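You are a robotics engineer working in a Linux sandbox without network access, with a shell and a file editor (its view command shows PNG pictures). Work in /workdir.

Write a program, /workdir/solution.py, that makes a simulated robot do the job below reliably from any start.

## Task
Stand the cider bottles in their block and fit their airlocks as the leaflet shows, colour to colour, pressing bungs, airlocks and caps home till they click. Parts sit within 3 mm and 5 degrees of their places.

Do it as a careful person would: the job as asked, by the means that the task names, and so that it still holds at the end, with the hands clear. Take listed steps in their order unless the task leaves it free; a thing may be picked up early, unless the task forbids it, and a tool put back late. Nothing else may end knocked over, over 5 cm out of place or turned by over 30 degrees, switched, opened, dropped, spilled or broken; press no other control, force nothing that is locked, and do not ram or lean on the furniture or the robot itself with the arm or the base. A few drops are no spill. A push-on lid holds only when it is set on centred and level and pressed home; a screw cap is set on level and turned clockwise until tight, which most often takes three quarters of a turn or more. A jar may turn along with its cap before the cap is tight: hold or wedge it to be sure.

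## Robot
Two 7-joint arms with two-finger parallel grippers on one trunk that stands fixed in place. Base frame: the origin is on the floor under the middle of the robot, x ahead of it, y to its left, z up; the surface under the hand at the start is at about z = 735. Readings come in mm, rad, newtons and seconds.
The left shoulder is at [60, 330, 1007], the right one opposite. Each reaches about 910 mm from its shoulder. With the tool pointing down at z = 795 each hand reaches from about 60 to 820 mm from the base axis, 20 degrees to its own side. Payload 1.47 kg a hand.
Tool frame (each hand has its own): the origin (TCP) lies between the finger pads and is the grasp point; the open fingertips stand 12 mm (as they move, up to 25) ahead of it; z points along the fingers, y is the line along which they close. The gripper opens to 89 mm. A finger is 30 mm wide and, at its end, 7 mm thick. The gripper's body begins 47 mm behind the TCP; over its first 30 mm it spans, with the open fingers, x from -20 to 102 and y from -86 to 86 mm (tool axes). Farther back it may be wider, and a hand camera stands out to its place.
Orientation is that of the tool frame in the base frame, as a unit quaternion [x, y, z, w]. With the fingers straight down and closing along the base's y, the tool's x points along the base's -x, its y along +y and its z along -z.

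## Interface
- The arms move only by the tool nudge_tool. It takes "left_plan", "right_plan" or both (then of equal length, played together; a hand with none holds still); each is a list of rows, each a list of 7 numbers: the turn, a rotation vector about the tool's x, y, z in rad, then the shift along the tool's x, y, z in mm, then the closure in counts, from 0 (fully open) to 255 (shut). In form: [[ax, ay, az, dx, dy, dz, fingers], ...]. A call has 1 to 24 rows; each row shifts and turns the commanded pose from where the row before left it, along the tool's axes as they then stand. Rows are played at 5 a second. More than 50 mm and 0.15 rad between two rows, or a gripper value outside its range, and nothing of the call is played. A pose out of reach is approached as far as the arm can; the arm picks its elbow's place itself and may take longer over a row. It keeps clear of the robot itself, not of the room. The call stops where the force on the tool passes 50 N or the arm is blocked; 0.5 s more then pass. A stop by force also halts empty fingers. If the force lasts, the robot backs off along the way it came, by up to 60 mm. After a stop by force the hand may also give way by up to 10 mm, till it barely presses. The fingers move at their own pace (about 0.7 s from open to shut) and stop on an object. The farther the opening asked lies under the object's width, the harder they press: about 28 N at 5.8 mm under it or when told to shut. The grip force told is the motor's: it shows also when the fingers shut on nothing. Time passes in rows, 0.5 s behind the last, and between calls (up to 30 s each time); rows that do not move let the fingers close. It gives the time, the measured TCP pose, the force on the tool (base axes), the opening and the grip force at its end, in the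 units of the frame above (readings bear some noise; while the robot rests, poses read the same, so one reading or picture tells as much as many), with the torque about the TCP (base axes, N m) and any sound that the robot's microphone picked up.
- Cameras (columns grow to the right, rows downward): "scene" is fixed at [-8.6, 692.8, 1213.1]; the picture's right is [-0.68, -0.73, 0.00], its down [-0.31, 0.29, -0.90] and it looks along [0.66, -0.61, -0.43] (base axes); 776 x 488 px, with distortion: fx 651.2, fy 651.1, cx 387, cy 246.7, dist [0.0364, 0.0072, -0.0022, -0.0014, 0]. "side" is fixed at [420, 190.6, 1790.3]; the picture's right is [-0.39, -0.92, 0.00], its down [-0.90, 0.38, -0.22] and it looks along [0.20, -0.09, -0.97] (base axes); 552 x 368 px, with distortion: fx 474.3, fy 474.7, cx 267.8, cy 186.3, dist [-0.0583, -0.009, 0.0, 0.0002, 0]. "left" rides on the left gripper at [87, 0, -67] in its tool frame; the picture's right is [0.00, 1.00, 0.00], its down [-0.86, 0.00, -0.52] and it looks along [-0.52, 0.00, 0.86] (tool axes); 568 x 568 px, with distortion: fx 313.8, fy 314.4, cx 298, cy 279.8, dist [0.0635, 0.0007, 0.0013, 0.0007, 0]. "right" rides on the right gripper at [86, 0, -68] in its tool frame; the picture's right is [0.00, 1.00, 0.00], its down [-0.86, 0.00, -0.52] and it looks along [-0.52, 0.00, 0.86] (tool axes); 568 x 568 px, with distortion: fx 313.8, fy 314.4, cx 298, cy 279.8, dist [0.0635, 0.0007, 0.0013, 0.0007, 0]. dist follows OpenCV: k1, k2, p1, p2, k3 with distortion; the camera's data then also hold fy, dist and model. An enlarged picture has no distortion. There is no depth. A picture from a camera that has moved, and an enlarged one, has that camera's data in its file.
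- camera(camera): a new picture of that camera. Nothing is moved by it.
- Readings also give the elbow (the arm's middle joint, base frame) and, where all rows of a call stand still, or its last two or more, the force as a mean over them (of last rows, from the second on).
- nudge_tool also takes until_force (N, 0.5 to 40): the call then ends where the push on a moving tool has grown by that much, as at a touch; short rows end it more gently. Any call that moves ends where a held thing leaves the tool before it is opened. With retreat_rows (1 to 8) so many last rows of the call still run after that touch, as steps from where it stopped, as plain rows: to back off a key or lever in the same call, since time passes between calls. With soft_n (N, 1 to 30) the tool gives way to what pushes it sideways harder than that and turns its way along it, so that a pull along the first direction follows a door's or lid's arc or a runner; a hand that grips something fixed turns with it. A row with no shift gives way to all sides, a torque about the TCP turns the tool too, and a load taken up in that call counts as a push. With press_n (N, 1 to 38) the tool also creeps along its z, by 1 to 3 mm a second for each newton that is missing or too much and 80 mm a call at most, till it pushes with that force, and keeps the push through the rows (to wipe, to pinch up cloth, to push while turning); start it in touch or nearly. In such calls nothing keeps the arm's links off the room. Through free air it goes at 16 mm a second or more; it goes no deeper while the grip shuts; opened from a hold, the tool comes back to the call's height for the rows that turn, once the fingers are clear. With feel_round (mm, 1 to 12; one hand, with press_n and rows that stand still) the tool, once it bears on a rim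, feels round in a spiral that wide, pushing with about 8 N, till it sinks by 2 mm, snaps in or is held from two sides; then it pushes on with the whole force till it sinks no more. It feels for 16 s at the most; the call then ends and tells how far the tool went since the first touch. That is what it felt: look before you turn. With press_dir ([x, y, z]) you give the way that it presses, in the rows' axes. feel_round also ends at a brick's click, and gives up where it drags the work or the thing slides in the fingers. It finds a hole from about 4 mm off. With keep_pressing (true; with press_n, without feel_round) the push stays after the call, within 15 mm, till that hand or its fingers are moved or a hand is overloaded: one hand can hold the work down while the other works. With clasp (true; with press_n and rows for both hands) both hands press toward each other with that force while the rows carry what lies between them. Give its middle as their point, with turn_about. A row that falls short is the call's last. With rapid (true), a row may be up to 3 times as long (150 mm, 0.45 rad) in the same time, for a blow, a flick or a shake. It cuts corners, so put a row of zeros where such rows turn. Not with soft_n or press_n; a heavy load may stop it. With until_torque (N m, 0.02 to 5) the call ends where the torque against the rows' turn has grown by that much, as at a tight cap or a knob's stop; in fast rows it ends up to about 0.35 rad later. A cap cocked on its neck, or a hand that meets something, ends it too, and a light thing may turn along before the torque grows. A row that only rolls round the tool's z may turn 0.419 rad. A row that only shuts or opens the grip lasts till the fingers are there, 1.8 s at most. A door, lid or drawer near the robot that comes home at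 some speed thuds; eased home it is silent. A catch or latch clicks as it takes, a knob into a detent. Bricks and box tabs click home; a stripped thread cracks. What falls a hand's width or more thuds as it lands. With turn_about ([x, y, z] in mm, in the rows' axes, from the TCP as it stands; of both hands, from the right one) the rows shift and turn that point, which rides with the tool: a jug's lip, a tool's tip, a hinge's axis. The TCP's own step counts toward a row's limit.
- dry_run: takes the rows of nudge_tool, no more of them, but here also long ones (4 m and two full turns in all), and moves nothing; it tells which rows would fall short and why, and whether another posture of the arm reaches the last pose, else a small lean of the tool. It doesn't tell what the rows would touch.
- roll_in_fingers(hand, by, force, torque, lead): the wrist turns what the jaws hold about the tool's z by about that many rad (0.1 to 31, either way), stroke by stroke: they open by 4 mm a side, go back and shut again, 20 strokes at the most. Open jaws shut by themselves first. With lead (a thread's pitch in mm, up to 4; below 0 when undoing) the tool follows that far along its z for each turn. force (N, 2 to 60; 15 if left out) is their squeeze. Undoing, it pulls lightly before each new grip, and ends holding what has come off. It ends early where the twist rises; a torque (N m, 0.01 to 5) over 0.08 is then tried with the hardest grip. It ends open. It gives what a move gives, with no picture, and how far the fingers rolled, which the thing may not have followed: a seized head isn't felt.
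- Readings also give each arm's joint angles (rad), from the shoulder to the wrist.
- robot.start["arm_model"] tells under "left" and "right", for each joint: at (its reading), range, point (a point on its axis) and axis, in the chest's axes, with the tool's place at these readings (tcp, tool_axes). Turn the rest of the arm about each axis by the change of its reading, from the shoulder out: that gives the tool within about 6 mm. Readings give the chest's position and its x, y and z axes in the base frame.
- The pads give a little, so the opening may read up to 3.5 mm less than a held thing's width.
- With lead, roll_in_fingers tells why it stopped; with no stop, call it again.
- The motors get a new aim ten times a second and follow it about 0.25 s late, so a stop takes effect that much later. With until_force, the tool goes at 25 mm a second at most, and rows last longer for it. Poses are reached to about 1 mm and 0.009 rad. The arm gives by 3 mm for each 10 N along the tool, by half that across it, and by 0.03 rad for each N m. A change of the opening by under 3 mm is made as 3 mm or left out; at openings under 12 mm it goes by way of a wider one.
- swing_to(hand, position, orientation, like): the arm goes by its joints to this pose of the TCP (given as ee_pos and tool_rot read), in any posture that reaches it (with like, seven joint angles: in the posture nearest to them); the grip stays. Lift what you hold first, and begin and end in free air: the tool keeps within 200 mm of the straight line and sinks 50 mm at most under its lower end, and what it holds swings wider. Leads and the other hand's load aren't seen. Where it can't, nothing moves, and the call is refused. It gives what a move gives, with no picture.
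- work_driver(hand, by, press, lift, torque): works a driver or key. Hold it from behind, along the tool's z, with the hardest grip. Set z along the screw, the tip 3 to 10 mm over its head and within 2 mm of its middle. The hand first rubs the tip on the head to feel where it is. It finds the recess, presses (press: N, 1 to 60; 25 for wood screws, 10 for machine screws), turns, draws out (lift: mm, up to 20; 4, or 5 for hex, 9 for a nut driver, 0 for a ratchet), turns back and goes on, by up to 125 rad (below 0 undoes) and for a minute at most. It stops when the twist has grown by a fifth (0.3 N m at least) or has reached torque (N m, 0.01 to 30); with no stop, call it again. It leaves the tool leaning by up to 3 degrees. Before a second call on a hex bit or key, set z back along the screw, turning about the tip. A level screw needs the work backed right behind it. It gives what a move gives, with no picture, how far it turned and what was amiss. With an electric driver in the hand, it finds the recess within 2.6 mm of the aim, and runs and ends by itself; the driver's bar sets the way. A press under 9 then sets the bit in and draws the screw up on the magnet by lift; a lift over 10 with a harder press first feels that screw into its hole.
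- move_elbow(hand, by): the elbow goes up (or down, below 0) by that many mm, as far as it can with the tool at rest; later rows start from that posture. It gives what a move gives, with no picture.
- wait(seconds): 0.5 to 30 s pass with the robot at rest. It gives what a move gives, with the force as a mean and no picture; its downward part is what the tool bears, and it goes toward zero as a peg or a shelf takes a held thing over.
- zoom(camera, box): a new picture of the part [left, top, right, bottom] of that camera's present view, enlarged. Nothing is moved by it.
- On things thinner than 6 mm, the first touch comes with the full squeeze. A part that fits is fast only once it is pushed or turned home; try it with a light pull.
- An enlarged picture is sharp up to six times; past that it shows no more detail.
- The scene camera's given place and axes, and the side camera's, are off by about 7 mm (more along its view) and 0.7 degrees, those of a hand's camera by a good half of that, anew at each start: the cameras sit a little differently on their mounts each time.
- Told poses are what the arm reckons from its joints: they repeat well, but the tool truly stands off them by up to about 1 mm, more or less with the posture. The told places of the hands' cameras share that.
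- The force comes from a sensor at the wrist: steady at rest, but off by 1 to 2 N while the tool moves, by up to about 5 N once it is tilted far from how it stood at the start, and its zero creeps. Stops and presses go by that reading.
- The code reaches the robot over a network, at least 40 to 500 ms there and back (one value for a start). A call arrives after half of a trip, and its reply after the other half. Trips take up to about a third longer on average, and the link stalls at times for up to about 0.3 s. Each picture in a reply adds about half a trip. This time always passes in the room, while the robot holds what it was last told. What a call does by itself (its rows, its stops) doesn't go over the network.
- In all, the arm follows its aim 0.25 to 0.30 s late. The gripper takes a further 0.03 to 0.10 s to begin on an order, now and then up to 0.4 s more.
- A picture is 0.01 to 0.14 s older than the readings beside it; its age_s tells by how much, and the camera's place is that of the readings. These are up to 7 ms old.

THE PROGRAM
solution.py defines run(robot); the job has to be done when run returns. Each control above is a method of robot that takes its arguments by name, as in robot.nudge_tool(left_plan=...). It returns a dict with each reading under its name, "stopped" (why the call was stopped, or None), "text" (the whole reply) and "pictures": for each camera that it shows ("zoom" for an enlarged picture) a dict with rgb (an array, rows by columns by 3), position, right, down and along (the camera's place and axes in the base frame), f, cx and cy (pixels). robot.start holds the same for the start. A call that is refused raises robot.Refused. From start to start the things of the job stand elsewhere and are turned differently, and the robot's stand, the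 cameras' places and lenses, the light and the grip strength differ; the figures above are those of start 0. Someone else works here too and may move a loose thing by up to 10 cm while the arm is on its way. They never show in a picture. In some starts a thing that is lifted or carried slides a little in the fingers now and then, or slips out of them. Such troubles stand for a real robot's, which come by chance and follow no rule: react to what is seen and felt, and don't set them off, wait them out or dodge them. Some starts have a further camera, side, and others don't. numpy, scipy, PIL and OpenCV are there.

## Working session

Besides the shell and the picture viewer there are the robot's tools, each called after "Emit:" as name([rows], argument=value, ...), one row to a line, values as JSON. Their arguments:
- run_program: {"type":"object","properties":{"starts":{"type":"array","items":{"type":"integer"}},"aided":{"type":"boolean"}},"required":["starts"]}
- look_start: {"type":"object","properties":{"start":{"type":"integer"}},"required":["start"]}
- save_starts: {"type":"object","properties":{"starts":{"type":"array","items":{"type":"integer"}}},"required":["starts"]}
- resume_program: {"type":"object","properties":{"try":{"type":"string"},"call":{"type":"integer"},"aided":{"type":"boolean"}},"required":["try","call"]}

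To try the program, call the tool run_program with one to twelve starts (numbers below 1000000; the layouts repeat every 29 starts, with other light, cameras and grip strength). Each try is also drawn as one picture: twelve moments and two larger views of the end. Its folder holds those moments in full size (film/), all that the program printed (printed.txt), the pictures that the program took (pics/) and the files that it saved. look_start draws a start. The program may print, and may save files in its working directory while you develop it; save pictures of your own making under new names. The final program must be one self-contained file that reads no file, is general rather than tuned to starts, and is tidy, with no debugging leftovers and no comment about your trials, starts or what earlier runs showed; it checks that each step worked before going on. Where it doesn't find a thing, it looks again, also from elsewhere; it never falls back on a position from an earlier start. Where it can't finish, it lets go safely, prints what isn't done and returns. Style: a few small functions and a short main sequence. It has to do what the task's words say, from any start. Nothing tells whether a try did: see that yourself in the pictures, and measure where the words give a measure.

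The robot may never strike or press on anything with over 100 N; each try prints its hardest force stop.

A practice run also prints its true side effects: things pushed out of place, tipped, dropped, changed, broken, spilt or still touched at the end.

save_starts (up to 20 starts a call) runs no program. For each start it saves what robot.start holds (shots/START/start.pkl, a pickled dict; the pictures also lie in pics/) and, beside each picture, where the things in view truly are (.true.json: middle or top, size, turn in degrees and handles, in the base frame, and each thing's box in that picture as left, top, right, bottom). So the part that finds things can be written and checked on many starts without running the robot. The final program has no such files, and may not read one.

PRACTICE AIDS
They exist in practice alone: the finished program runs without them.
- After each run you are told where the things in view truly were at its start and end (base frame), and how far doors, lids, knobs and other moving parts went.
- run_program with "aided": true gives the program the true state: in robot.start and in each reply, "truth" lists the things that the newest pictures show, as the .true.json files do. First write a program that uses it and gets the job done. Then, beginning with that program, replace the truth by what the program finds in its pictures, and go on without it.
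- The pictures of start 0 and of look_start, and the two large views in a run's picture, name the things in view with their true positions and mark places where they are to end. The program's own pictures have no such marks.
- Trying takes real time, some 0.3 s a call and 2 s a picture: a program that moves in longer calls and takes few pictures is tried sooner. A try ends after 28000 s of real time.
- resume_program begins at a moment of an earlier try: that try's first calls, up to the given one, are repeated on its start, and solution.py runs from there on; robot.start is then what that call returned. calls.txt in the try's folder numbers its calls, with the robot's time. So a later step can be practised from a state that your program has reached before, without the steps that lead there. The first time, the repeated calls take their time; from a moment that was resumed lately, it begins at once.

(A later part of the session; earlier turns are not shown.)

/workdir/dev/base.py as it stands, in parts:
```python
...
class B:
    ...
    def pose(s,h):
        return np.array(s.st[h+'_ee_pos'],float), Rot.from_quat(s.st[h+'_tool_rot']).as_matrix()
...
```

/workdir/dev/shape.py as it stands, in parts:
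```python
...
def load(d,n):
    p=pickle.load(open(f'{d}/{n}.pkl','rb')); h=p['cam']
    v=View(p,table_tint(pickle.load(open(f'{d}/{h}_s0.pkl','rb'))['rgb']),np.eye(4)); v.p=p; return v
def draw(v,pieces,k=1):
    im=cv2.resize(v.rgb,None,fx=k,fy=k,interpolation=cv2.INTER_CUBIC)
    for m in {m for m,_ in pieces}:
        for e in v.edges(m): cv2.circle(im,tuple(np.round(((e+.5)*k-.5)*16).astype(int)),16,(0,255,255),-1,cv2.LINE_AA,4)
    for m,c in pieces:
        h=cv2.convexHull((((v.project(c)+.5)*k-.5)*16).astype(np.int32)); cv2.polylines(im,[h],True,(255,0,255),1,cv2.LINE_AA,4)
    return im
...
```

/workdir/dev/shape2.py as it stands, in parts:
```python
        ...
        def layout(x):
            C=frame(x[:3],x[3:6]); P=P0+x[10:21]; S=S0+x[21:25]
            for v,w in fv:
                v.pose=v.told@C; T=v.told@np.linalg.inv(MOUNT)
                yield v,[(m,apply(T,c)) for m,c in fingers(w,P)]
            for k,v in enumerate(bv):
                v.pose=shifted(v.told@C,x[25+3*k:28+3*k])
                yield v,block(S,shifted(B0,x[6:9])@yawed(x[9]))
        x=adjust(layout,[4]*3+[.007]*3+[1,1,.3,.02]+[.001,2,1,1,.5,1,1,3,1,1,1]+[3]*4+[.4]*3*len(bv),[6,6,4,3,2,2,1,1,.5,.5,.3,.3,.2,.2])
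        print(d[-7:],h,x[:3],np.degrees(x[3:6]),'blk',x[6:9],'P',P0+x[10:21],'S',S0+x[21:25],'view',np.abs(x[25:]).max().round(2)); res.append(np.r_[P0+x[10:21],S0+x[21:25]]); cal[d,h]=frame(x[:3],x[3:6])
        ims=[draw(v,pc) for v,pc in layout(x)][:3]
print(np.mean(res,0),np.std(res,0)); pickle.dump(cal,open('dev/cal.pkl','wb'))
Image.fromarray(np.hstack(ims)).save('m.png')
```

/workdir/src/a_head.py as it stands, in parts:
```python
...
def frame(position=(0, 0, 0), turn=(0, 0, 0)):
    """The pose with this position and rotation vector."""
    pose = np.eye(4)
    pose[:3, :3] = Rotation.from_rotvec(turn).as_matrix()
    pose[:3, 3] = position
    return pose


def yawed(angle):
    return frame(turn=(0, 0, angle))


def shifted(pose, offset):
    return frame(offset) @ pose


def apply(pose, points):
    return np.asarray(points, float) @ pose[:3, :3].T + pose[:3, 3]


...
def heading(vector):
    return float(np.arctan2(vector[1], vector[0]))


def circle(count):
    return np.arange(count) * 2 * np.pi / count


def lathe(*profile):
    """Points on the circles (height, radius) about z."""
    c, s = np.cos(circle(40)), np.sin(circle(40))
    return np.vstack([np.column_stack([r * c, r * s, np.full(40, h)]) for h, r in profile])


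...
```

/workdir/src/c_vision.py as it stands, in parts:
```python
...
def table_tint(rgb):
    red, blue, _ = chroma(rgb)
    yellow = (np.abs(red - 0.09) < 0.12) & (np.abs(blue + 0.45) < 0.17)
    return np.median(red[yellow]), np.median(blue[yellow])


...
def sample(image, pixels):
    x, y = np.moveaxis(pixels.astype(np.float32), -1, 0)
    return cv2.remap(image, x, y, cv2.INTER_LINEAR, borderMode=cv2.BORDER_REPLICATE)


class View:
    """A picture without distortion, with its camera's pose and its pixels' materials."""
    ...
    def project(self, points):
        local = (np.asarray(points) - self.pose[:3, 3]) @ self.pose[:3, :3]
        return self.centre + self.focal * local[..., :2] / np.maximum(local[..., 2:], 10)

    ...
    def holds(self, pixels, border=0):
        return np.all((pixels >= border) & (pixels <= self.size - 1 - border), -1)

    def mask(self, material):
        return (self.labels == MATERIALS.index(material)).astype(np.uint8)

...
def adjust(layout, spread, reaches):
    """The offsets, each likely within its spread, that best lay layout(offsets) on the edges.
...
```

View /workdir/m.png

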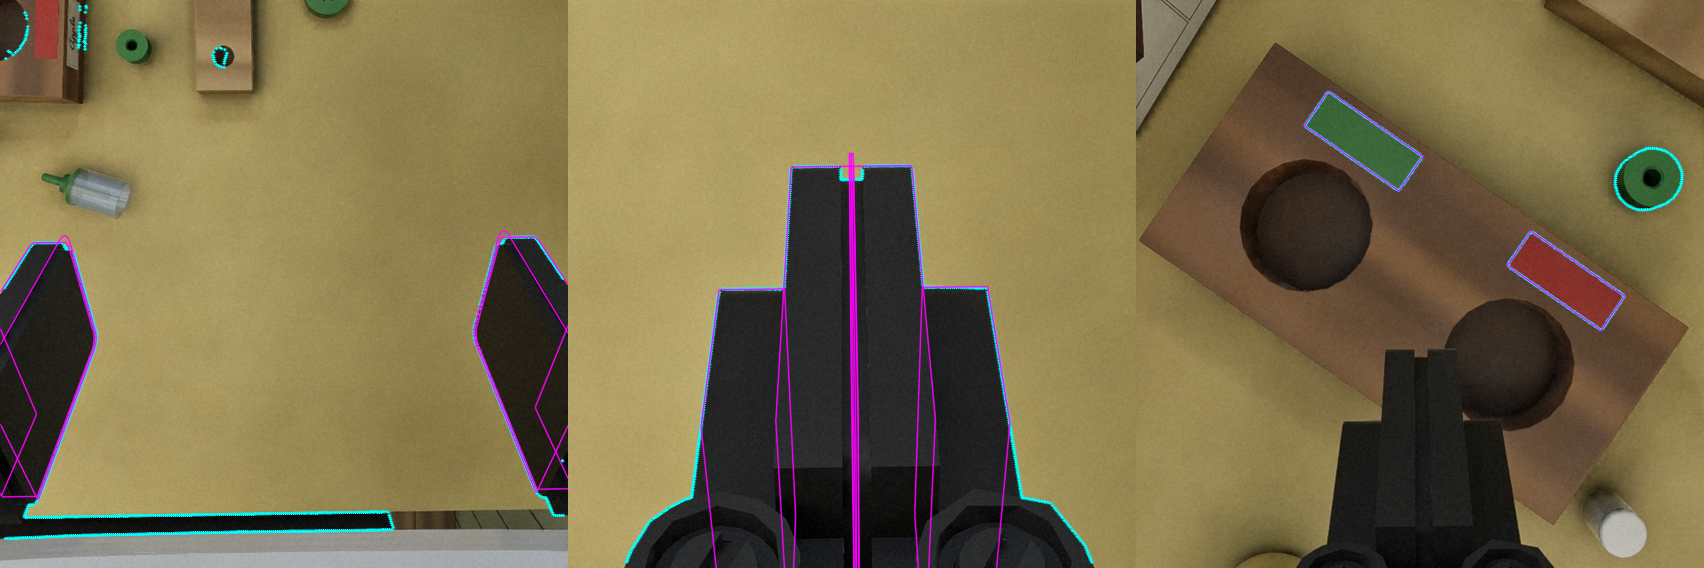

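```bash
cd /workdir; sed -i 's/^P0=np.array.*/P0=np.array([24.96,9.33,1.05,5.97,15.75,3.5,11.6,18,15.05,.37,.9]); S0=np.array([56,26,-49.5,-30.5])/; s/\[.001,2,1,1,.5,1,1,3,1,1,1\]+\[3\]\*4/[.001,.1,.02,.02,.05,.1,.05,.1,.05,.05,.02]+[.3]*4/; s/\[6,6,4,3,2,2,1,1,.5,.5,.3,.3,.2,.2\]/[10,10,6,6,4,3,2,2,1,1,.5,.5,.3,.3,.2,.2]/' dev/shape2.py
cat >> dev/shape2.py <<'E'
E
python3 - <<'E'
s=open('/workdir/dev/shape2.py').read()
s=s.replace("        ims=[draw(v,pc) for v,pc in layout(x)][:3]\n","""        list(layout(x)); Bp=shifted(B0,x[6:9])@yawed(x[9])
        X,Y=np.meshgrid(np.arange(-125,125,1/6),np.arange(65,-65,-1/6))
        for v in bv:
            px=v.project(apply(Bp,np.dstack([X,Y,X*0+46]))); im=sample(v.rgb,px).astype(float); ok=v.holds(px)&(sample(v.labels,np.round(px))!=6)|(np.hypot(np.abs(X)-56,Y-6)<34); acc.append(np.where(ok[...,None],im,np.nan)[::1].astype(np.float16))
""").replace("res=[];","res=[];acc=[];").replace("Image.fromarray(np.hstack(ims)).save('m.png')","""
m=np.nanmean(np.array(acc[::2],np.float32),0); np.save('dev/blk.npy',m); im=np.clip(m*1.4,0,255).astype(np.uint8)
g=m[...,0]
for cx in(-56,56):
    pts=[]
    for a in circle(120):
        r=np.arange(26,37,.1); px=np.stack([(cx+r*np.cos(a)+125)*6,(65-6-r*np.sin(a))*6],-1)[None]; p=cv2.GaussianBlur(sample(g,px),(0,0),1.5)[0]; k=np.argmax(np.diff(p)); pts.append([np.cos(a),np.sin(a),1,r[k]+.05])
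    pts=np.array(pts); c=np.linalg.lstsq(pts[:,:3],pts[:,3],rcond=None)[0]; e=pts[:,3]-pts[:,:3]@c; print('hole',cx+c[0],6+c[1],c[2],e.min(),e.max())
b=cv2.GaussianBlur(m[...,1],(0,0),1); row=np.abs(np.diff(b[100:250].mean(0))); col=np.abs(np.diff(b[:,700:800].mean(1)))
print('x',(np.argmax(row[:200])+.5)/6-125,(np.argmax(row[-200:])+len(row)-200+.5)/6-125,'y',65-(np.argmax(col[:150])+.5)/6,65-(np.argmax(col[-90:])+len(col)-90+.5)/6)
Image.fromarray(im).resize((1000,520)).save('m.png')""")
open('/workdir/dev/shape2.py','w').write(s)
E
python3 dev/shape2.py 2>&1 | grep -v -i warn
```

```text
_start0 left [-1.35  4.93 -3.42] [-0.27  0.01  0.08] blk [-0.74  0.87 -0.07] P [24.96  9.33  1.05  5.97 15.76  3.5  11.6  18.   15.05  0.37  0.9 ] S [ 55.55  25.85 -49.51 -30.57] view 0.19
_start0 right [ 1.14  0.3  -0.16] [-0.31 -0.48 -0.05] blk [ 0.51 -0.59 -0.04] P [24.96  9.34  1.05  5.97 15.77  3.48 11.63 18.04 15.04  0.38  0.9 ] S [ 55.81  25.99 -49.47 -30.48] view 0.1
start13 left [-1.29  0.17  1.1 ] [ 0.29  0.18 -0.35] blk [-0.84 -0.59 -0.04] P [24.96  9.34  1.05  5.97 15.76  3.49 11.63 18.04 15.04  0.38  0.9 ] S [ 55.82  26.   -49.5  -30.43] view 0.1
start13 right [-1.96 -3.78  0.36] [-0.11  0.18  0.21] blk [-0.26 -0.27 -0.04] P [24.96  9.31  1.05  5.97 15.75  3.51 11.61 17.98 15.06  0.37  0.9 ] S [ 55.83  25.97 -49.5  -30.48] view 0.13
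start28 left [ 5.73 -1.12  5.12] [ 0.35  0.18 -0.15] blk [-0.28 -1.13  0.01] P [24.96  9.31  1.05  5.97 15.76  3.49 11.59 18.   15.05  0.37  0.9 ] S [ 55.97  26.04 -49.57 -30.49] view 0.14
start28 right [ 3.24  0.46 -6.23] [ 0.23  0.57 -0.05] blk [-1.12  0.53  0.08] P [24.96  9.34  1.05  5.97 15.76  3.49 11.59 18.02 15.04  0.37  0.9 ] S [ 56.18  26.14 -49.62 -30.46] view 0.27
_start3 left [ 1.97 -1.55  3.33] [-0.1   0.02 -0.14] blk [-0.14 -0.61  0.02] P [24.96  9.33  1.05  5.97 15.76  3.49 11.6  18.01 15.05  0.37  0.9 ] S [ 56.01  26.06 -49.57 -30.48] view 0.1
_start3 right [-0.46  4.95 -1.47] [-0.09  0.33  0.62] blk [-0.54  0.78  0.02] P [24.96  9.32  1.05  5.97 15.76  3.5  11.64 18.   15.06  0.37  0.9 ] S [ 55.98  26.05 -49.51 -30.42] view 0.38
[ 24.96   9.33   1.05   5.97  15.76   3.49  11.61  18.01  15.05   0.37   0.9   55.89  26.01 -49.53 -30.48] [0.   0.01 0.   0.   0.   0.01 0.02 0.02 0.01 0.   0.   0.17 0.08 0.05 0.04]
hole -56.76208031804357 8.18550906874486 31.394166666666756 -2.6459310978070185 2.2647991844528654
hole 55.65762110448548 6.3124590351707255 29.92916666666673 -0.26845094781829104 0.3121986375784296
x -114.75 114.41666666666666 y 55.416666666666664 -54.41666666666667
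```

```bash
cd /workdir; cat > dev/shape3.py <<'E'
exec(open('/workdir/dev/shape.py').read().split("if __name__")[0])
import json
cal=pickle.load(open('dev/cal.pkl','rb'))
MODEL={
'bung':([13.5,16,8.7,3,7.5,30],lambda p:[('c',lathe((0,p[4]),(p[3],p[2]),(p[1],p[2]))),('c',lathe((p[1],p[0]),(p[5],p[0])))]),
'airlock':([3,1.5,3.9,20,9,24,31,18,34,18,75],lambda p:[('c',lathe((0,p[0]),(p[1],p[2]),(p[3],p[2]))),('c',lathe((p[3],p[4]),(p[5],p[4]))),('c',lathe((p[5],p[4]),(p[6],p[7]),(p[8],p[7]))),('pale',lathe((p[8],p[9]),(p[10],p[9])))]),
'float':([11,34,10,35,11],lambda p:[('pale',lathe((0,p[4]),(p[1],p[0]),(p[3],p[2])))]),
'cap':([21,12,20,13],lambda p:[('c',lathe((0,p[0]),(p[1],p[0]),(p[3],p[2])))]),
'bottle':([32,88,29,96,127,13.3,150,29,112,22],lambda p:[('c',lathe((p[0],p[2]),(p[1],p[2]))),('amber',lathe((p[1],p[7]),(p[3],p[7]),(p[8],p[9]),(p[4],p[5]))),('pale',lathe((p[4],p[5]),(p[6],p[5])))]),
}
def kind_of(n): return 'bottle' if 'cider' in n else 'cap' if 'cap' in n else n
def pose_of(t):
    R=Rotation.from_euler('z',t['yaw'],degrees=True)
    c=np.array(t['centre']); 
    if t['tilt']==0: return frame([c[0],c[1],735],R.as_rotvec())
    R=R*Rotation.from_euler('y',90,degrees=True); return None
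inst={k:[] for k in MODEL}
for d in sorted(glob.glob('runs/006_*')):
    tr=pickle.load(open(d+'/start.pkl','rb'))['truth']
    for f in glob.glob(d+'/*_p*.pkl'):
        n=f.split('/')[-1][:-4]; t=tr[int(n.split('_p')[1])]; v=load(d,n); v.pose=v.told@cal[d,n.split('_')[0]]
        k=kind_of(t['name']); col='red' if v.mask('red')[150:420,150:420].sum()>v.mask('green')[150:420,150:420].sum() else 'green'
        if t['foot_top_z'][0]!=735: continue
        if k=='airlock':
            c=np.array(t['centre']); m=np.argwhere(v.mask(col)).mean(0)[::-1]; r=v.ray(m); X=v.pose[:3,3]+r*(753-v.pose[2,3])/r[2]; a=heading(c-X)
            P=frame(c,[0,0,a])@frame(turn=[0,np.pi/2,0])@frame([0,0,-37.5])
        else: P=pose_of(t)
        inst[k].append((v,col,P,True))
# oblique scene zooms of start 0
tint=table_tint(np.array(Image.open('runs/003_start0/pics/000_scene.png').convert('RGB')))
for n,k,col,xy in [(6,'bung','red',(686,261)),(7,'bung','green',(550,-242)),(7,'float','',(558,3)),(7,'cap','green',(449,-62)),(10,'float','',(484,390)),(8,'bottle','red',(538,117)),(8,'bottle','green',(812,-89))]:
    p=json.load(open(f'runs/003_start0/pics/{n:03d}_zoom.json')); p={a:np.array(b) for a,b in p.items()}; p['rgb']=np.array(Image.open(f'runs/003_start0/pics/{n:03d}_zoom.png').convert('RGB'))
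    v=View(p,tint,np.eye(4)); P=frame([*xy,735]); pcs=[(col if m=='c' else m,c) for m,c in MODEL[k][1](MODEL[k][0])]
    x=adjust(lambda x:[(v,[(m,apply(shifted(P,x),c)) for m,c in pcs])],[5,5,5],[12,12,8,8,5,3,2,1]); inst[k].append((v,col,shifted(P,x),False))
ims=[]
for k,(p0,fn) in MODEL.items():
    p0=np.array(p0,float); n=len(p0); I=inst[k]
    def layout(x):
        pcs=fn(p0+x[:n])
        for i,(v,col,P,_) in enumerate(I):
            o=x[n+4*i:n+4*i+4]; Q=P.copy(); Q[:3,:3]=yawed(o[3])[:3,:3]@P[:3,:3]; Q[:3,3]+=o[:3]
            yield v,[(col if m=='c' else m,apply(Q,c)) for m,c in pcs]
    x=adjust(layout,[1.5]*n+sum([[2,2,.3,.05] if c else [3,3,3,.01] for *_,c in I],[]),[3,2,2,1,1,.5,.5,.3,.3])
    print(k,len(I),p0+x[:n]); print('   offs',x[n:].reshape(-1,4)[:,:3].T.round(1).tolist())
    L=list(layout(x))
    for v,pc in (L[0],L[-1]):
        px=np.vstack([v.project(c) for _,c in pc]); c=(px.min(0)+px.max(0))/2; s=(px.max(0)-px.min(0)).max()*1.15; kk=3
        im=draw(v,pc,kk); ims.append(cv2.resize(cv2.getRectSubPix(im,(int(s*kk),int(s*kk)),tuple(c*kk)),(330,330),interpolation=cv2.INTER_AREA))
Image.fromarray(np.vstack([np.hstack(ims[0::2]),np.hstack(ims[1::2])])).save('m.png')
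E
time python3 dev/shape3.py
```

```text
bung 7 [13.9  16.3   8.69  3.83  7.37 30.53]
   offs [[1.6, -0.9, -0.7, -0.3, -0.6, 2.9, 2.3], [0.0, 0.8, -0.9, 0.3, 0.1, -1.2, 1.8], [-0.1, -0.1, -0.1, 0.1, 0.2, 1.7, -0.7]]
airlock 7 [ 2.84  1.52  3.87 19.97  8.82 24.14 30.11 17.32 34.01 17.39 74.89]
   offs [[-1.0, -1.3, -1.4, 1.2, 0.5, 2.9, 1.8], [0.3, 1.7, -1.1, -1.0, 0.7, 1.4, 0.2], [-0.3, -0.1, -0.1, -0.0, 0.2, 0.1, 0.2]]
float 9 [11.11 33.88 10.25 35.34 11.22]
   offs [[-0.9, -1.6, -1.2, -1.3, -1.1, -1.0, -1.2, 0.3, 1.6], [0.1, -0.4, -0.9, 0.9, 0.4, 2.5, 0.1, 0.5, -1.0], [-0.1, -0.0, -0.0, 0.1, 0.1, 0.0, 0.0, -0.3, 2.7]]
cap 7 [21.06 12.5  20.   13.05]
   offs [[0.6, 0.3, -2.6, 0.2, -0.0, -0.0, 1.2], [1.4, 0.6, -0.5, -1.2, 0.2, 2.6, -2.0], [-0.2, -0.1, -0.1, 0.1, 0.1, 0.2, -1.4]]
bottle 10 [ 35.16  88.27  29.17  95.17 127.35  12.43 151.71  28.76 111.5   21.11]
   offs [[-1.9, 1.4, -1.7, -0.9, -0.4, 0.3, -1.1, -0.4, -2.8, 3.6], [1.3, -1.3, -0.7, 0.2, -0.8, 0.7, 1.8, -0.7, 3.1, -2.3], [-0.2, -0.1, -0.1, 0.0, 0.1, 0.1, 0.1, 0.3, 0.1, -5.1]]
real	0m11.313s
user	0m14.873s
sys	0m0.511s
```

View /workdir/m.png

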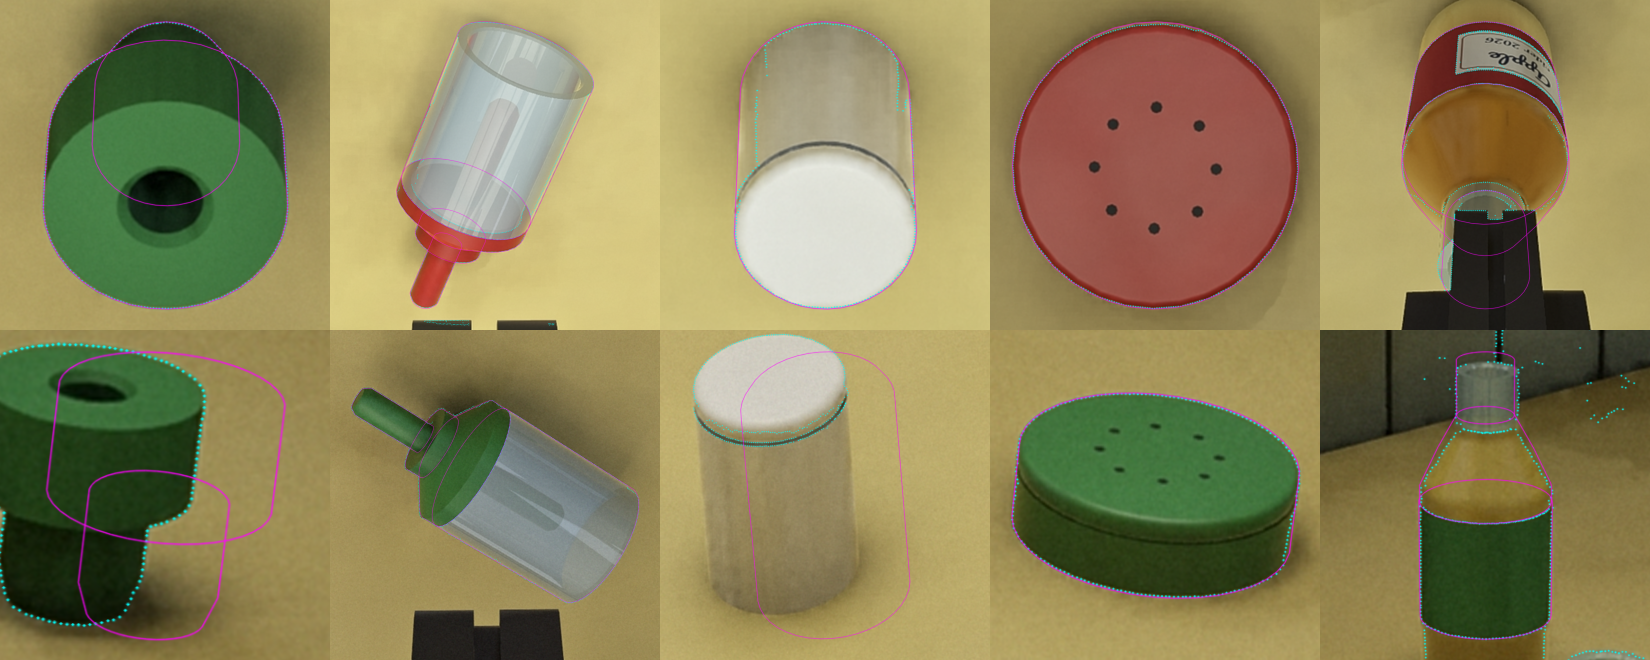

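```bash
cd /workdir; ls; ls dev src runs; wc -l src/*.py dev/*.py; cat src/a_head.py src/b_things.py
```

```text
dev
m.png
m2.png
m_side0.png
m_side1.png
mont.py
pics
runs
shots
solution.py
src
start0
tab.py
tab.txt
dev:
base.py
blk.npy
cal.pkl
col.py
col2.py
col3.py
e1.py
e2.py
e3.py
grid.py
kin0.py
shape.py
shape2.py
shape3.py
vis0.py

runs:
003_start0
004_start0
005_start0
006_start0
006_start13
006_start28
006_start3

src:
a_head.py
b_things.py
c_vision.py
   71 src/a_head.py
   37 src/b_things.py
  154 src/c_vision.py
   52 dev/base.py
   12 dev/col.py
   12 dev/col2.py
   19 dev/col3.py
   23 dev/e1.py
   27 dev/e2.py
   44 dev/e3.py
   17 dev/grid.py
   25 dev/kin0.py
   32 dev/shape.py
   37 dev/shape2.py
   49 dev/shape3.py
   17 dev/vis0.py
  628 total
"""Stands two cider bottles in their block and fits bungs, airlocks, floats and caps.

Lengths are in mm and poses are 4x4 matrices in the base frame. A part's own frame has its
origin under the part's middle and z up, as the part stands when it is assembled.
"""
import itertools
from dataclasses import dataclass, field

import cv2
import numpy as np
from scipy.spatial.transform import Rotation

UP = np.array([0.0, 0.0, 1.0])
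TABLE = 735.0


class Trouble(Exception):
    """A step did not go as planned."""


# ---------------------------------------------------------------- geometry

def frame(position=(0, 0, 0), turn=(0, 0, 0)):
    """The pose with this position and rotation vector."""
    pose = np.eye(4)
    pose[:3, :3] = Rotation.from_rotvec(turn).as_matrix()
    pose[:3, 3] = position
    return pose


def yawed(angle):
    return frame(turn=(0, 0, angle))


def shifted(pose, offset):
    return frame(offset) @ pose


def apply(pose, points):
    return np.asarray(points, float) @ pose[:3, :3].T + pose[:3, 3]


def unit(vector):
    return vector / np.linalg.norm(vector, axis=-1, keepdims=True)


def wrap(angle):
    return (angle + np.pi) % (2 * np.pi) - np.pi


def angle_between(a, b):
    return float(np.arccos(np.clip(unit(a) @ unit(b), -1, 1)))


def heading(vector):
    return float(np.arctan2(vector[1], vector[0]))


def circle(count):
    return np.arange(count) * 2 * np.pi / count


def lathe(*profile):
    """Points on the circles (height, radius) about z."""
    c, s = np.cos(circle(40)), np.sin(circle(40))
    return np.vstack([np.column_stack([r * c, r * s, np.full(40, h)]) for h, r in profile])


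def box(xs, ys, zs):
    return np.array(list(itertools.product(xs, ys, zs)), float)

# ---------------------------------------------------------------- the things

# Each shape is a list of convex pieces; 'colour' stands for the part's own red or green.
SHAPES = {
    'bottle': [('colour', lathe((32, 29), (88, 29))),
               ('amber', lathe((88, 29), (100, 29), (125, 13.5))),
               ('pale', lathe((125, 13.5), (150, 13.5)))],
    'bung': [('colour', lathe((0, 7.5), (3, 8.7), (16, 8.7))),
             ('colour', lathe((16, 13.5), (30, 13.5)))],
    'airlock': [('colour', lathe((0, 3), (1.5, 3.9), (20, 3.9))),
                ('colour', lathe((20, 9), (24, 9))),
                ('colour', lathe((24, 9), (31, 18), (34, 18))),
                ('pale', lathe((34, 18), (75, 18)))],
    'float': [('pale', lathe((0, 11), (34, 11), (35, 10)))],
    'cap': [('colour', lathe((0, 21), (12, 21), (13, 20)))],
    'block': [('wood', box((-115, 115), (-55, 55), (0, 46))),
              ('red', box((-80, -30), (-50, -32), (46.3,))),
              ('green', box((30, 80), (-50, -32), (46.3,)))],
    'holder': [('wood', box((-65, 65), (-25, 25), (0, 26)))],
}


@dataclass(eq=False)
class Thing:
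    kind: str
    colour: str = ''
    pose: np.ndarray = None

    def __str__(self):
        return f'{self.colour} {self.kind}'.strip()

    def pieces(self, pose=None):
        """Each piece's material and its points in the base frame."""
        pose = self.pose if pose is None else pose
        return [(self.colour if material == 'colour' else material, apply(pose, points))
                for material, points in SHAPES[self.kind]]
```

```bash
cd /workdir; cat src/c_vision.py; cat dev/base.py dev/kin0.py
```

```text
# ---------------------------------------------------------------- pictures

MATERIALS = ('table', 'wood', 'amber', 'pale', 'green', 'red', 'dark')


def chroma(rgb):
    """Log ratios of red and of blue to green, and the brightness."""
    smooth = cv2.GaussianBlur(rgb.astype(np.float32), (0, 0), 0.8) + 8
    red, green, blue = cv2.split(smooth)
    return np.log(red / green), np.log(blue / green), smooth.max(2)


def table_tint(rgb):
    red, blue, _ = chroma(rgb)
    yellow = (np.abs(red - 0.09) < 0.12) & (np.abs(blue + 0.45) < 0.17)
    return np.median(red[yellow]), np.median(blue[yellow])


def classify(rgb, tint):
    """The material of each pixel, judged against the table's colour."""
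    red, blue, light = chroma(rgb)
    blue -= tint[1]
    warm = red - tint[0] + 0.3 * blue
    tests = (warm > 0.06, blue < -0.22, (blue > 0.16) & (warm < 0.07), warm < -0.17, warm > 0.4,
             (light < np.where(blue > 0.17, 70, 48)) & (np.abs(warm) < 0.2))
    labels = np.zeros(light.shape, np.uint8)
    for index, test in enumerate(tests, 1):
        labels[test] = index
    return labels


def sample(image, pixels):
    x, y = np.moveaxis(pixels.astype(np.float32), -1, 0)
    return cv2.remap(image, x, y, cv2.INTER_LINEAR, borderMode=cv2.BORDER_REPLICATE)


class View:
    """A picture without distortion, with its camera's pose and its pixels' materials."""

    def __init__(self, picture, tint, correction):
        self.focal = np.array([picture['f'], picture.get('fy', picture['f'])])
        self.centre = np.array([picture['cx'], picture['cy']])
        self.told = frame(picture['position'])
        axes = np.column_stack([picture[axis] for axis in ('right', 'down', 'along')])
        self.told[:3, :3] = Rotation.from_matrix(axes).as_matrix()
        self.pose = self.told @ correction
        self.rgb = picture['rgb']
        if 'dist' in picture:
            lens = np.diag([*self.focal, 1.0])
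            lens[:2, 2] = self.centre
            grid = cv2.initUndistortRectifyMap(lens, np.array(picture['dist']), None, lens,
                                               self.rgb.shape[1::-1], cv2.CV_32FC1)
            self.rgb = cv2.remap(self.rgb, *grid, cv2.INTER_LINEAR, borderValue=(20, 20, 20))
        self.labels = classify(self.rgb, tint)
        self.size = np.array(self.labels.shape[::-1])
        self.found_edges = {}

    def project(self, points):
        local = (np.asarray(points) - self.pose[:3, 3]) @ self.pose[:3, :3]
        return self.centre + self.focal * local[..., :2] / np.maximum(local[..., 2:], 10)

    def ray(self, pixels):
        flat = (pixels - self.centre) / self.focal
        return unit(np.append(flat, np.ones_like(flat[..., :1]), -1) @ self.pose[:3, :3].T)

    def scale(self, point):
        """Millimetres a pixel at this point."""
        return max((point - self.pose[:3, 3]) @ self.pose[:3, 2], 10) / self.focal[0]

    def holds(self, pixels, border=0):
        return np.all((pixels >= border) & (pixels <= self.size - 1 - border), -1)

    def mask(self, material):
        return (self.labels == MATERIALS.index(material)).astype(np.uint8)

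    def edges(self, material):
        """Points on the outlines of a material's patches, to a fraction of a pixel."""
        if material not in self.found_edges:
            self.found_edges[material] = self.trace(self.mask(material))
        return self.found_edges[material]

    def trace(self, mask):
        soft = cv2.GaussianBlur(mask.astype(np.float32), (0, 0), 1.2)
        outlines = cv2.findContours(cv2.medianBlur(mask, 3), cv2.RETR_EXTERNAL, cv2.CHAIN_APPROX_NONE)[0]
        points = np.vstack([line[::2, 0] for line in outlines if len(line) > 14] + [[0, 0]])
        slope = np.dstack(np.gradient(soft)[::-1])[points[:, 1], points[:, 0]]
        normals = -unit(slope + 1e-6)
        steps = np.linspace(-2.5, 3.5, 13)
        points = points.astype(float)
        for _ in range(2):
            colours = sample(self.rgb.astype(np.float32), points[:, None] + normals[:, None] * steps[:, None])
            outside = colours[:, -2:].mean(1)
            step = colours[:, :2].mean(1) - outside
            contrast = np.sum(step * step, 1)
            inside = np.einsum('nsc,nc->ns', colours - outside[:, None], step) / (contrast[:, None] + 1)
            points += normals * (steps[0] - 0.25 + 0.5 * np.clip(inside, 0, 1).sum(1))[:, None]
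            steps = np.linspace(-3, 3, 13)
        return points[(contrast > 150) & self.holds(points, 4)]


# ---------------------------------------------------------------- fitting shapes to pictures

def outline_distance(outline, points):
    """Pixels by which the points lie outside the convex hull of the outline."""
    hull = outline[cv2.convexHull(outline.astype(np.float32), returnPoints=False)[:, 0]]
    along = np.roll(hull, -1, 0) - hull
    normals = unit(along[:, ::-1] * [1, -1] + 1e-9)
    return np.max(points @ normals.T - np.sum(normals * hull, 1), 1)


def misfit(view, pieces, material, points):
    """Millimetres by which edge points lie outside the pieces of this material."""
    return np.min([outline_distance(view.project(corners), points) * view.scale(corners.mean(0))
                   for made_of, corners in pieces if made_of == material], 0)


def matches(view, pieces, reach):
    """For each material the edge points near the pieces' outline, and their robust weights."""
    found = []
    for material in sorted({material for material, _ in pieces}):
        grain = view.scale(pieces[0][1].mean(0))
        width = max(reach, 0.8 * grain)
        points = view.edges(material)
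        errors = misfit(view, pieces, material, points)
        near = np.abs(errors) < 3 * width
        if near.sum() >= 6:
            weights = 1 / (1 + (errors[near] / width) ** 2)
            noise = (0.15 + 0.3 * grain) * np.sqrt(max(near.sum() / 20, 1))
            found.append((material, points[near], weights / noise))
    return found


def adjust(layout, spread, reaches):
    """The offsets, each likely within its spread, that best lay layout(offsets) on the edges.

    layout gives pairs of a view and pieces, one pair at a time.
    """
    spread = np.array(spread, float)
    probes = np.diag(np.minimum(spread * 0.01, 0.01))
    offsets = np.zeros(len(spread))
    for reach in reaches:
        pairs = [matches(view, pieces, reach) for view, pieces in layout(offsets)]

        def errors(trial):
            return np.concatenate([trial / spread] + [
                weights * misfit(view, pieces, material, points)
                for (view, pieces), found in zip(layout(trial), pairs)
                for material, points, weights in found])

        now = errors(offsets)
        slopes = np.column_stack([(errors(offsets + probe) - now) / probe.sum() for probe in probes])
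        offsets = offsets - np.linalg.lstsq(slopes, now, rcond=None)[0]
    return offsets

import numpy as np, pickle, cv2
from scipy.spatial.transform import Rotation as Rot
from PIL import Image
np.set_printoptions(precision=2,suppress=True,linewidth=200)
class B:
    def __init__(s,robot):
        s.r=robot; s.st=dict(robot.start); s.g={'left':0,'right':0}
    def upd(s,r):
        s.st.update({k:v for k,v in r.items() if k!='pictures'}); return r
    def pose(s,h):
        return np.array(s.st[h+'_ee_pos'],float), Rot.from_quat(s.st[h+'_tool_rot']).as_matrix()
    def rows(s,h,p,R,step=45,ang=0.14):
        p0,R0=s.pose(h); p=np.array(p,float)
        rv=Rot.from_matrix(R0.T@R).as_rotvec()
        n=int(max(1,np.ceil(np.linalg.norm(p-p0)/step),np.ceil(np.linalg.norm(rv)/ang)))
        out=[]
        for i in range(n):
            Ri=R0@Rot.from_rotvec(rv*i/n).as_matrix()
            out.append([*map(float,rv/n),*map(float,Ri.T@(p-p0)/n),s.g[h]])
        return out
    def go(s,h,p,R,step=45,**kw):
        rows=s.rows(h,p,R,step)
        for i in range(0,len(rows),24):
            r=s.upd(s.r.nudge_tool(**{h+'_plan':rows[i:i+24]},**kw))
            if r['stopped']: print('STOP',r['stopped']); break
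        q,Q=s.pose(h)
        print('go',h,np.array(p,float),'err',q-p,np.degrees(Rot.from_matrix(Q@R.T).as_rotvec()),'q',np.array(s.st[h+'_joint angles']),'F',s.st[h+'_force'],'t',s.st['time_s'])
        return r
    def grip(s,h,c):
        s.g[h]=int(c)
        r=s.upd(s.r.nudge_tool(**{h+'_plan':[[0,0,0,0,0,0,s.g[h]]]*2}))
        print('grip',c,r[h+'_gripper_width'],r[h+'_gripper_force'],r[h+'_force'])
        return r
    def shot(s,name,cam,box=None):
        r=s.r.camera(camera=cam) if box is None else s.r.zoom(camera=cam,box=[int(b) for b in box])
        p=list(r['pictures'].values())[0]
        p=dict(p); p['state']={k:v for k,v in s.st.items() if k not in('pictures','text','arm_model')}; p['cam']=cam; p['box']=box; p['truth']=r.get('truth')
        pickle.dump(p,open(name+'.pkl','wb')); Image.fromarray(p['rgb']).save(name+'.png')
        return p
def tool(az,tilt):
    """fingers lean toward azimuth az by tilt; camera on the az side"""
    a,t=np.radians(az),np.radians(tilt)
    h=np.array([np.cos(a),np.sin(a),0]); up=np.array([0,0,1.])
    z=np.sin(t)*h-np.cos(t)*up; x=np.cos(t)*h+np.sin(t)*up
    return np.column_stack([x,np.cross(z,x),z])
def proj(p,X):
    d=np.asarray(X,float)-p['position']
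    z=d@p['along']; x=d@p['right']/z; y=d@p['down']/z
    if 'dist' in p:
        k1,k2,p1,p2,k3=p['dist']; r2=x*x+y*y; k=1+r2*(k1+r2*(k2+r2*k3))
        x,y=x*k+2*p1*x*y+p2*(r2+2*x*x), y*k+p1*(r2+2*y*y)+2*p2*x*y
    return np.stack([p['cx']+p['f']*x,p['cy']+p.get('fy',p['f'])*y],-1)
def spin(axis, angle):
    k = np.cross(np.eye(3), axis)
    angle = np.asarray(angle)[..., None, None]
    return np.eye(3) + np.sin(angle) * k + (1 - np.cos(angle)) * (k @ k)
class Kin:
    def __init__(s, model, chest):
        s.at=np.array(model['at']); s.low,s.high=np.array(model['range']).T
        s.point=np.array(model['point'])+chest; s.axis=np.array(model['axis']); s.axis/=np.linalg.norm(s.axis,axis=1)[:,None]
        s.tcp=np.array(model['tcp'])+chest; s.R=np.array(model['tool_axes']).T
    def fk(s,q):
        q=np.atleast_2d(q); n=len(q); R=np.tile(np.eye(3),(n,1,1)); t=np.zeros((n,3)); P=[];A=[]
        for i in range(7):
            p=R@s.point[i]+t; P.append(p); A.append(R@s.axis[i])
            R=R@spin(s.axis[i],q[:,i]-s.at[i]); t=p-R@s.point[i]
        return R@s.tcp+t, R@s.R, np.stack(P,1), np.stack(A,1)
    def ik(s,p,R,q,n=40):
        q=np.array(np.atleast_2d(q),float)
        for _ in range(n):
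            tp,tR,P,A=s.fk(q)
            J=np.concatenate([np.cross(A,tp[:,None]-P)/300,A],2)
            e=np.concatenate([(p-tp)/300,Rot.from_matrix(R@tR.transpose(0,2,1)).as_rotvec()],1)
            dq=(J@np.linalg.solve(J.transpose(0,2,1)@J+1e-3*np.eye(6),e[...,None]))[...,0]
            q+=dq/np.maximum(1,np.abs(dq).max(1,keepdims=True)/0.4)
            q[:,6]=(q[:,6]+np.pi)%(2*np.pi)-np.pi
        return q,np.linalg.norm(e,axis=1)
```

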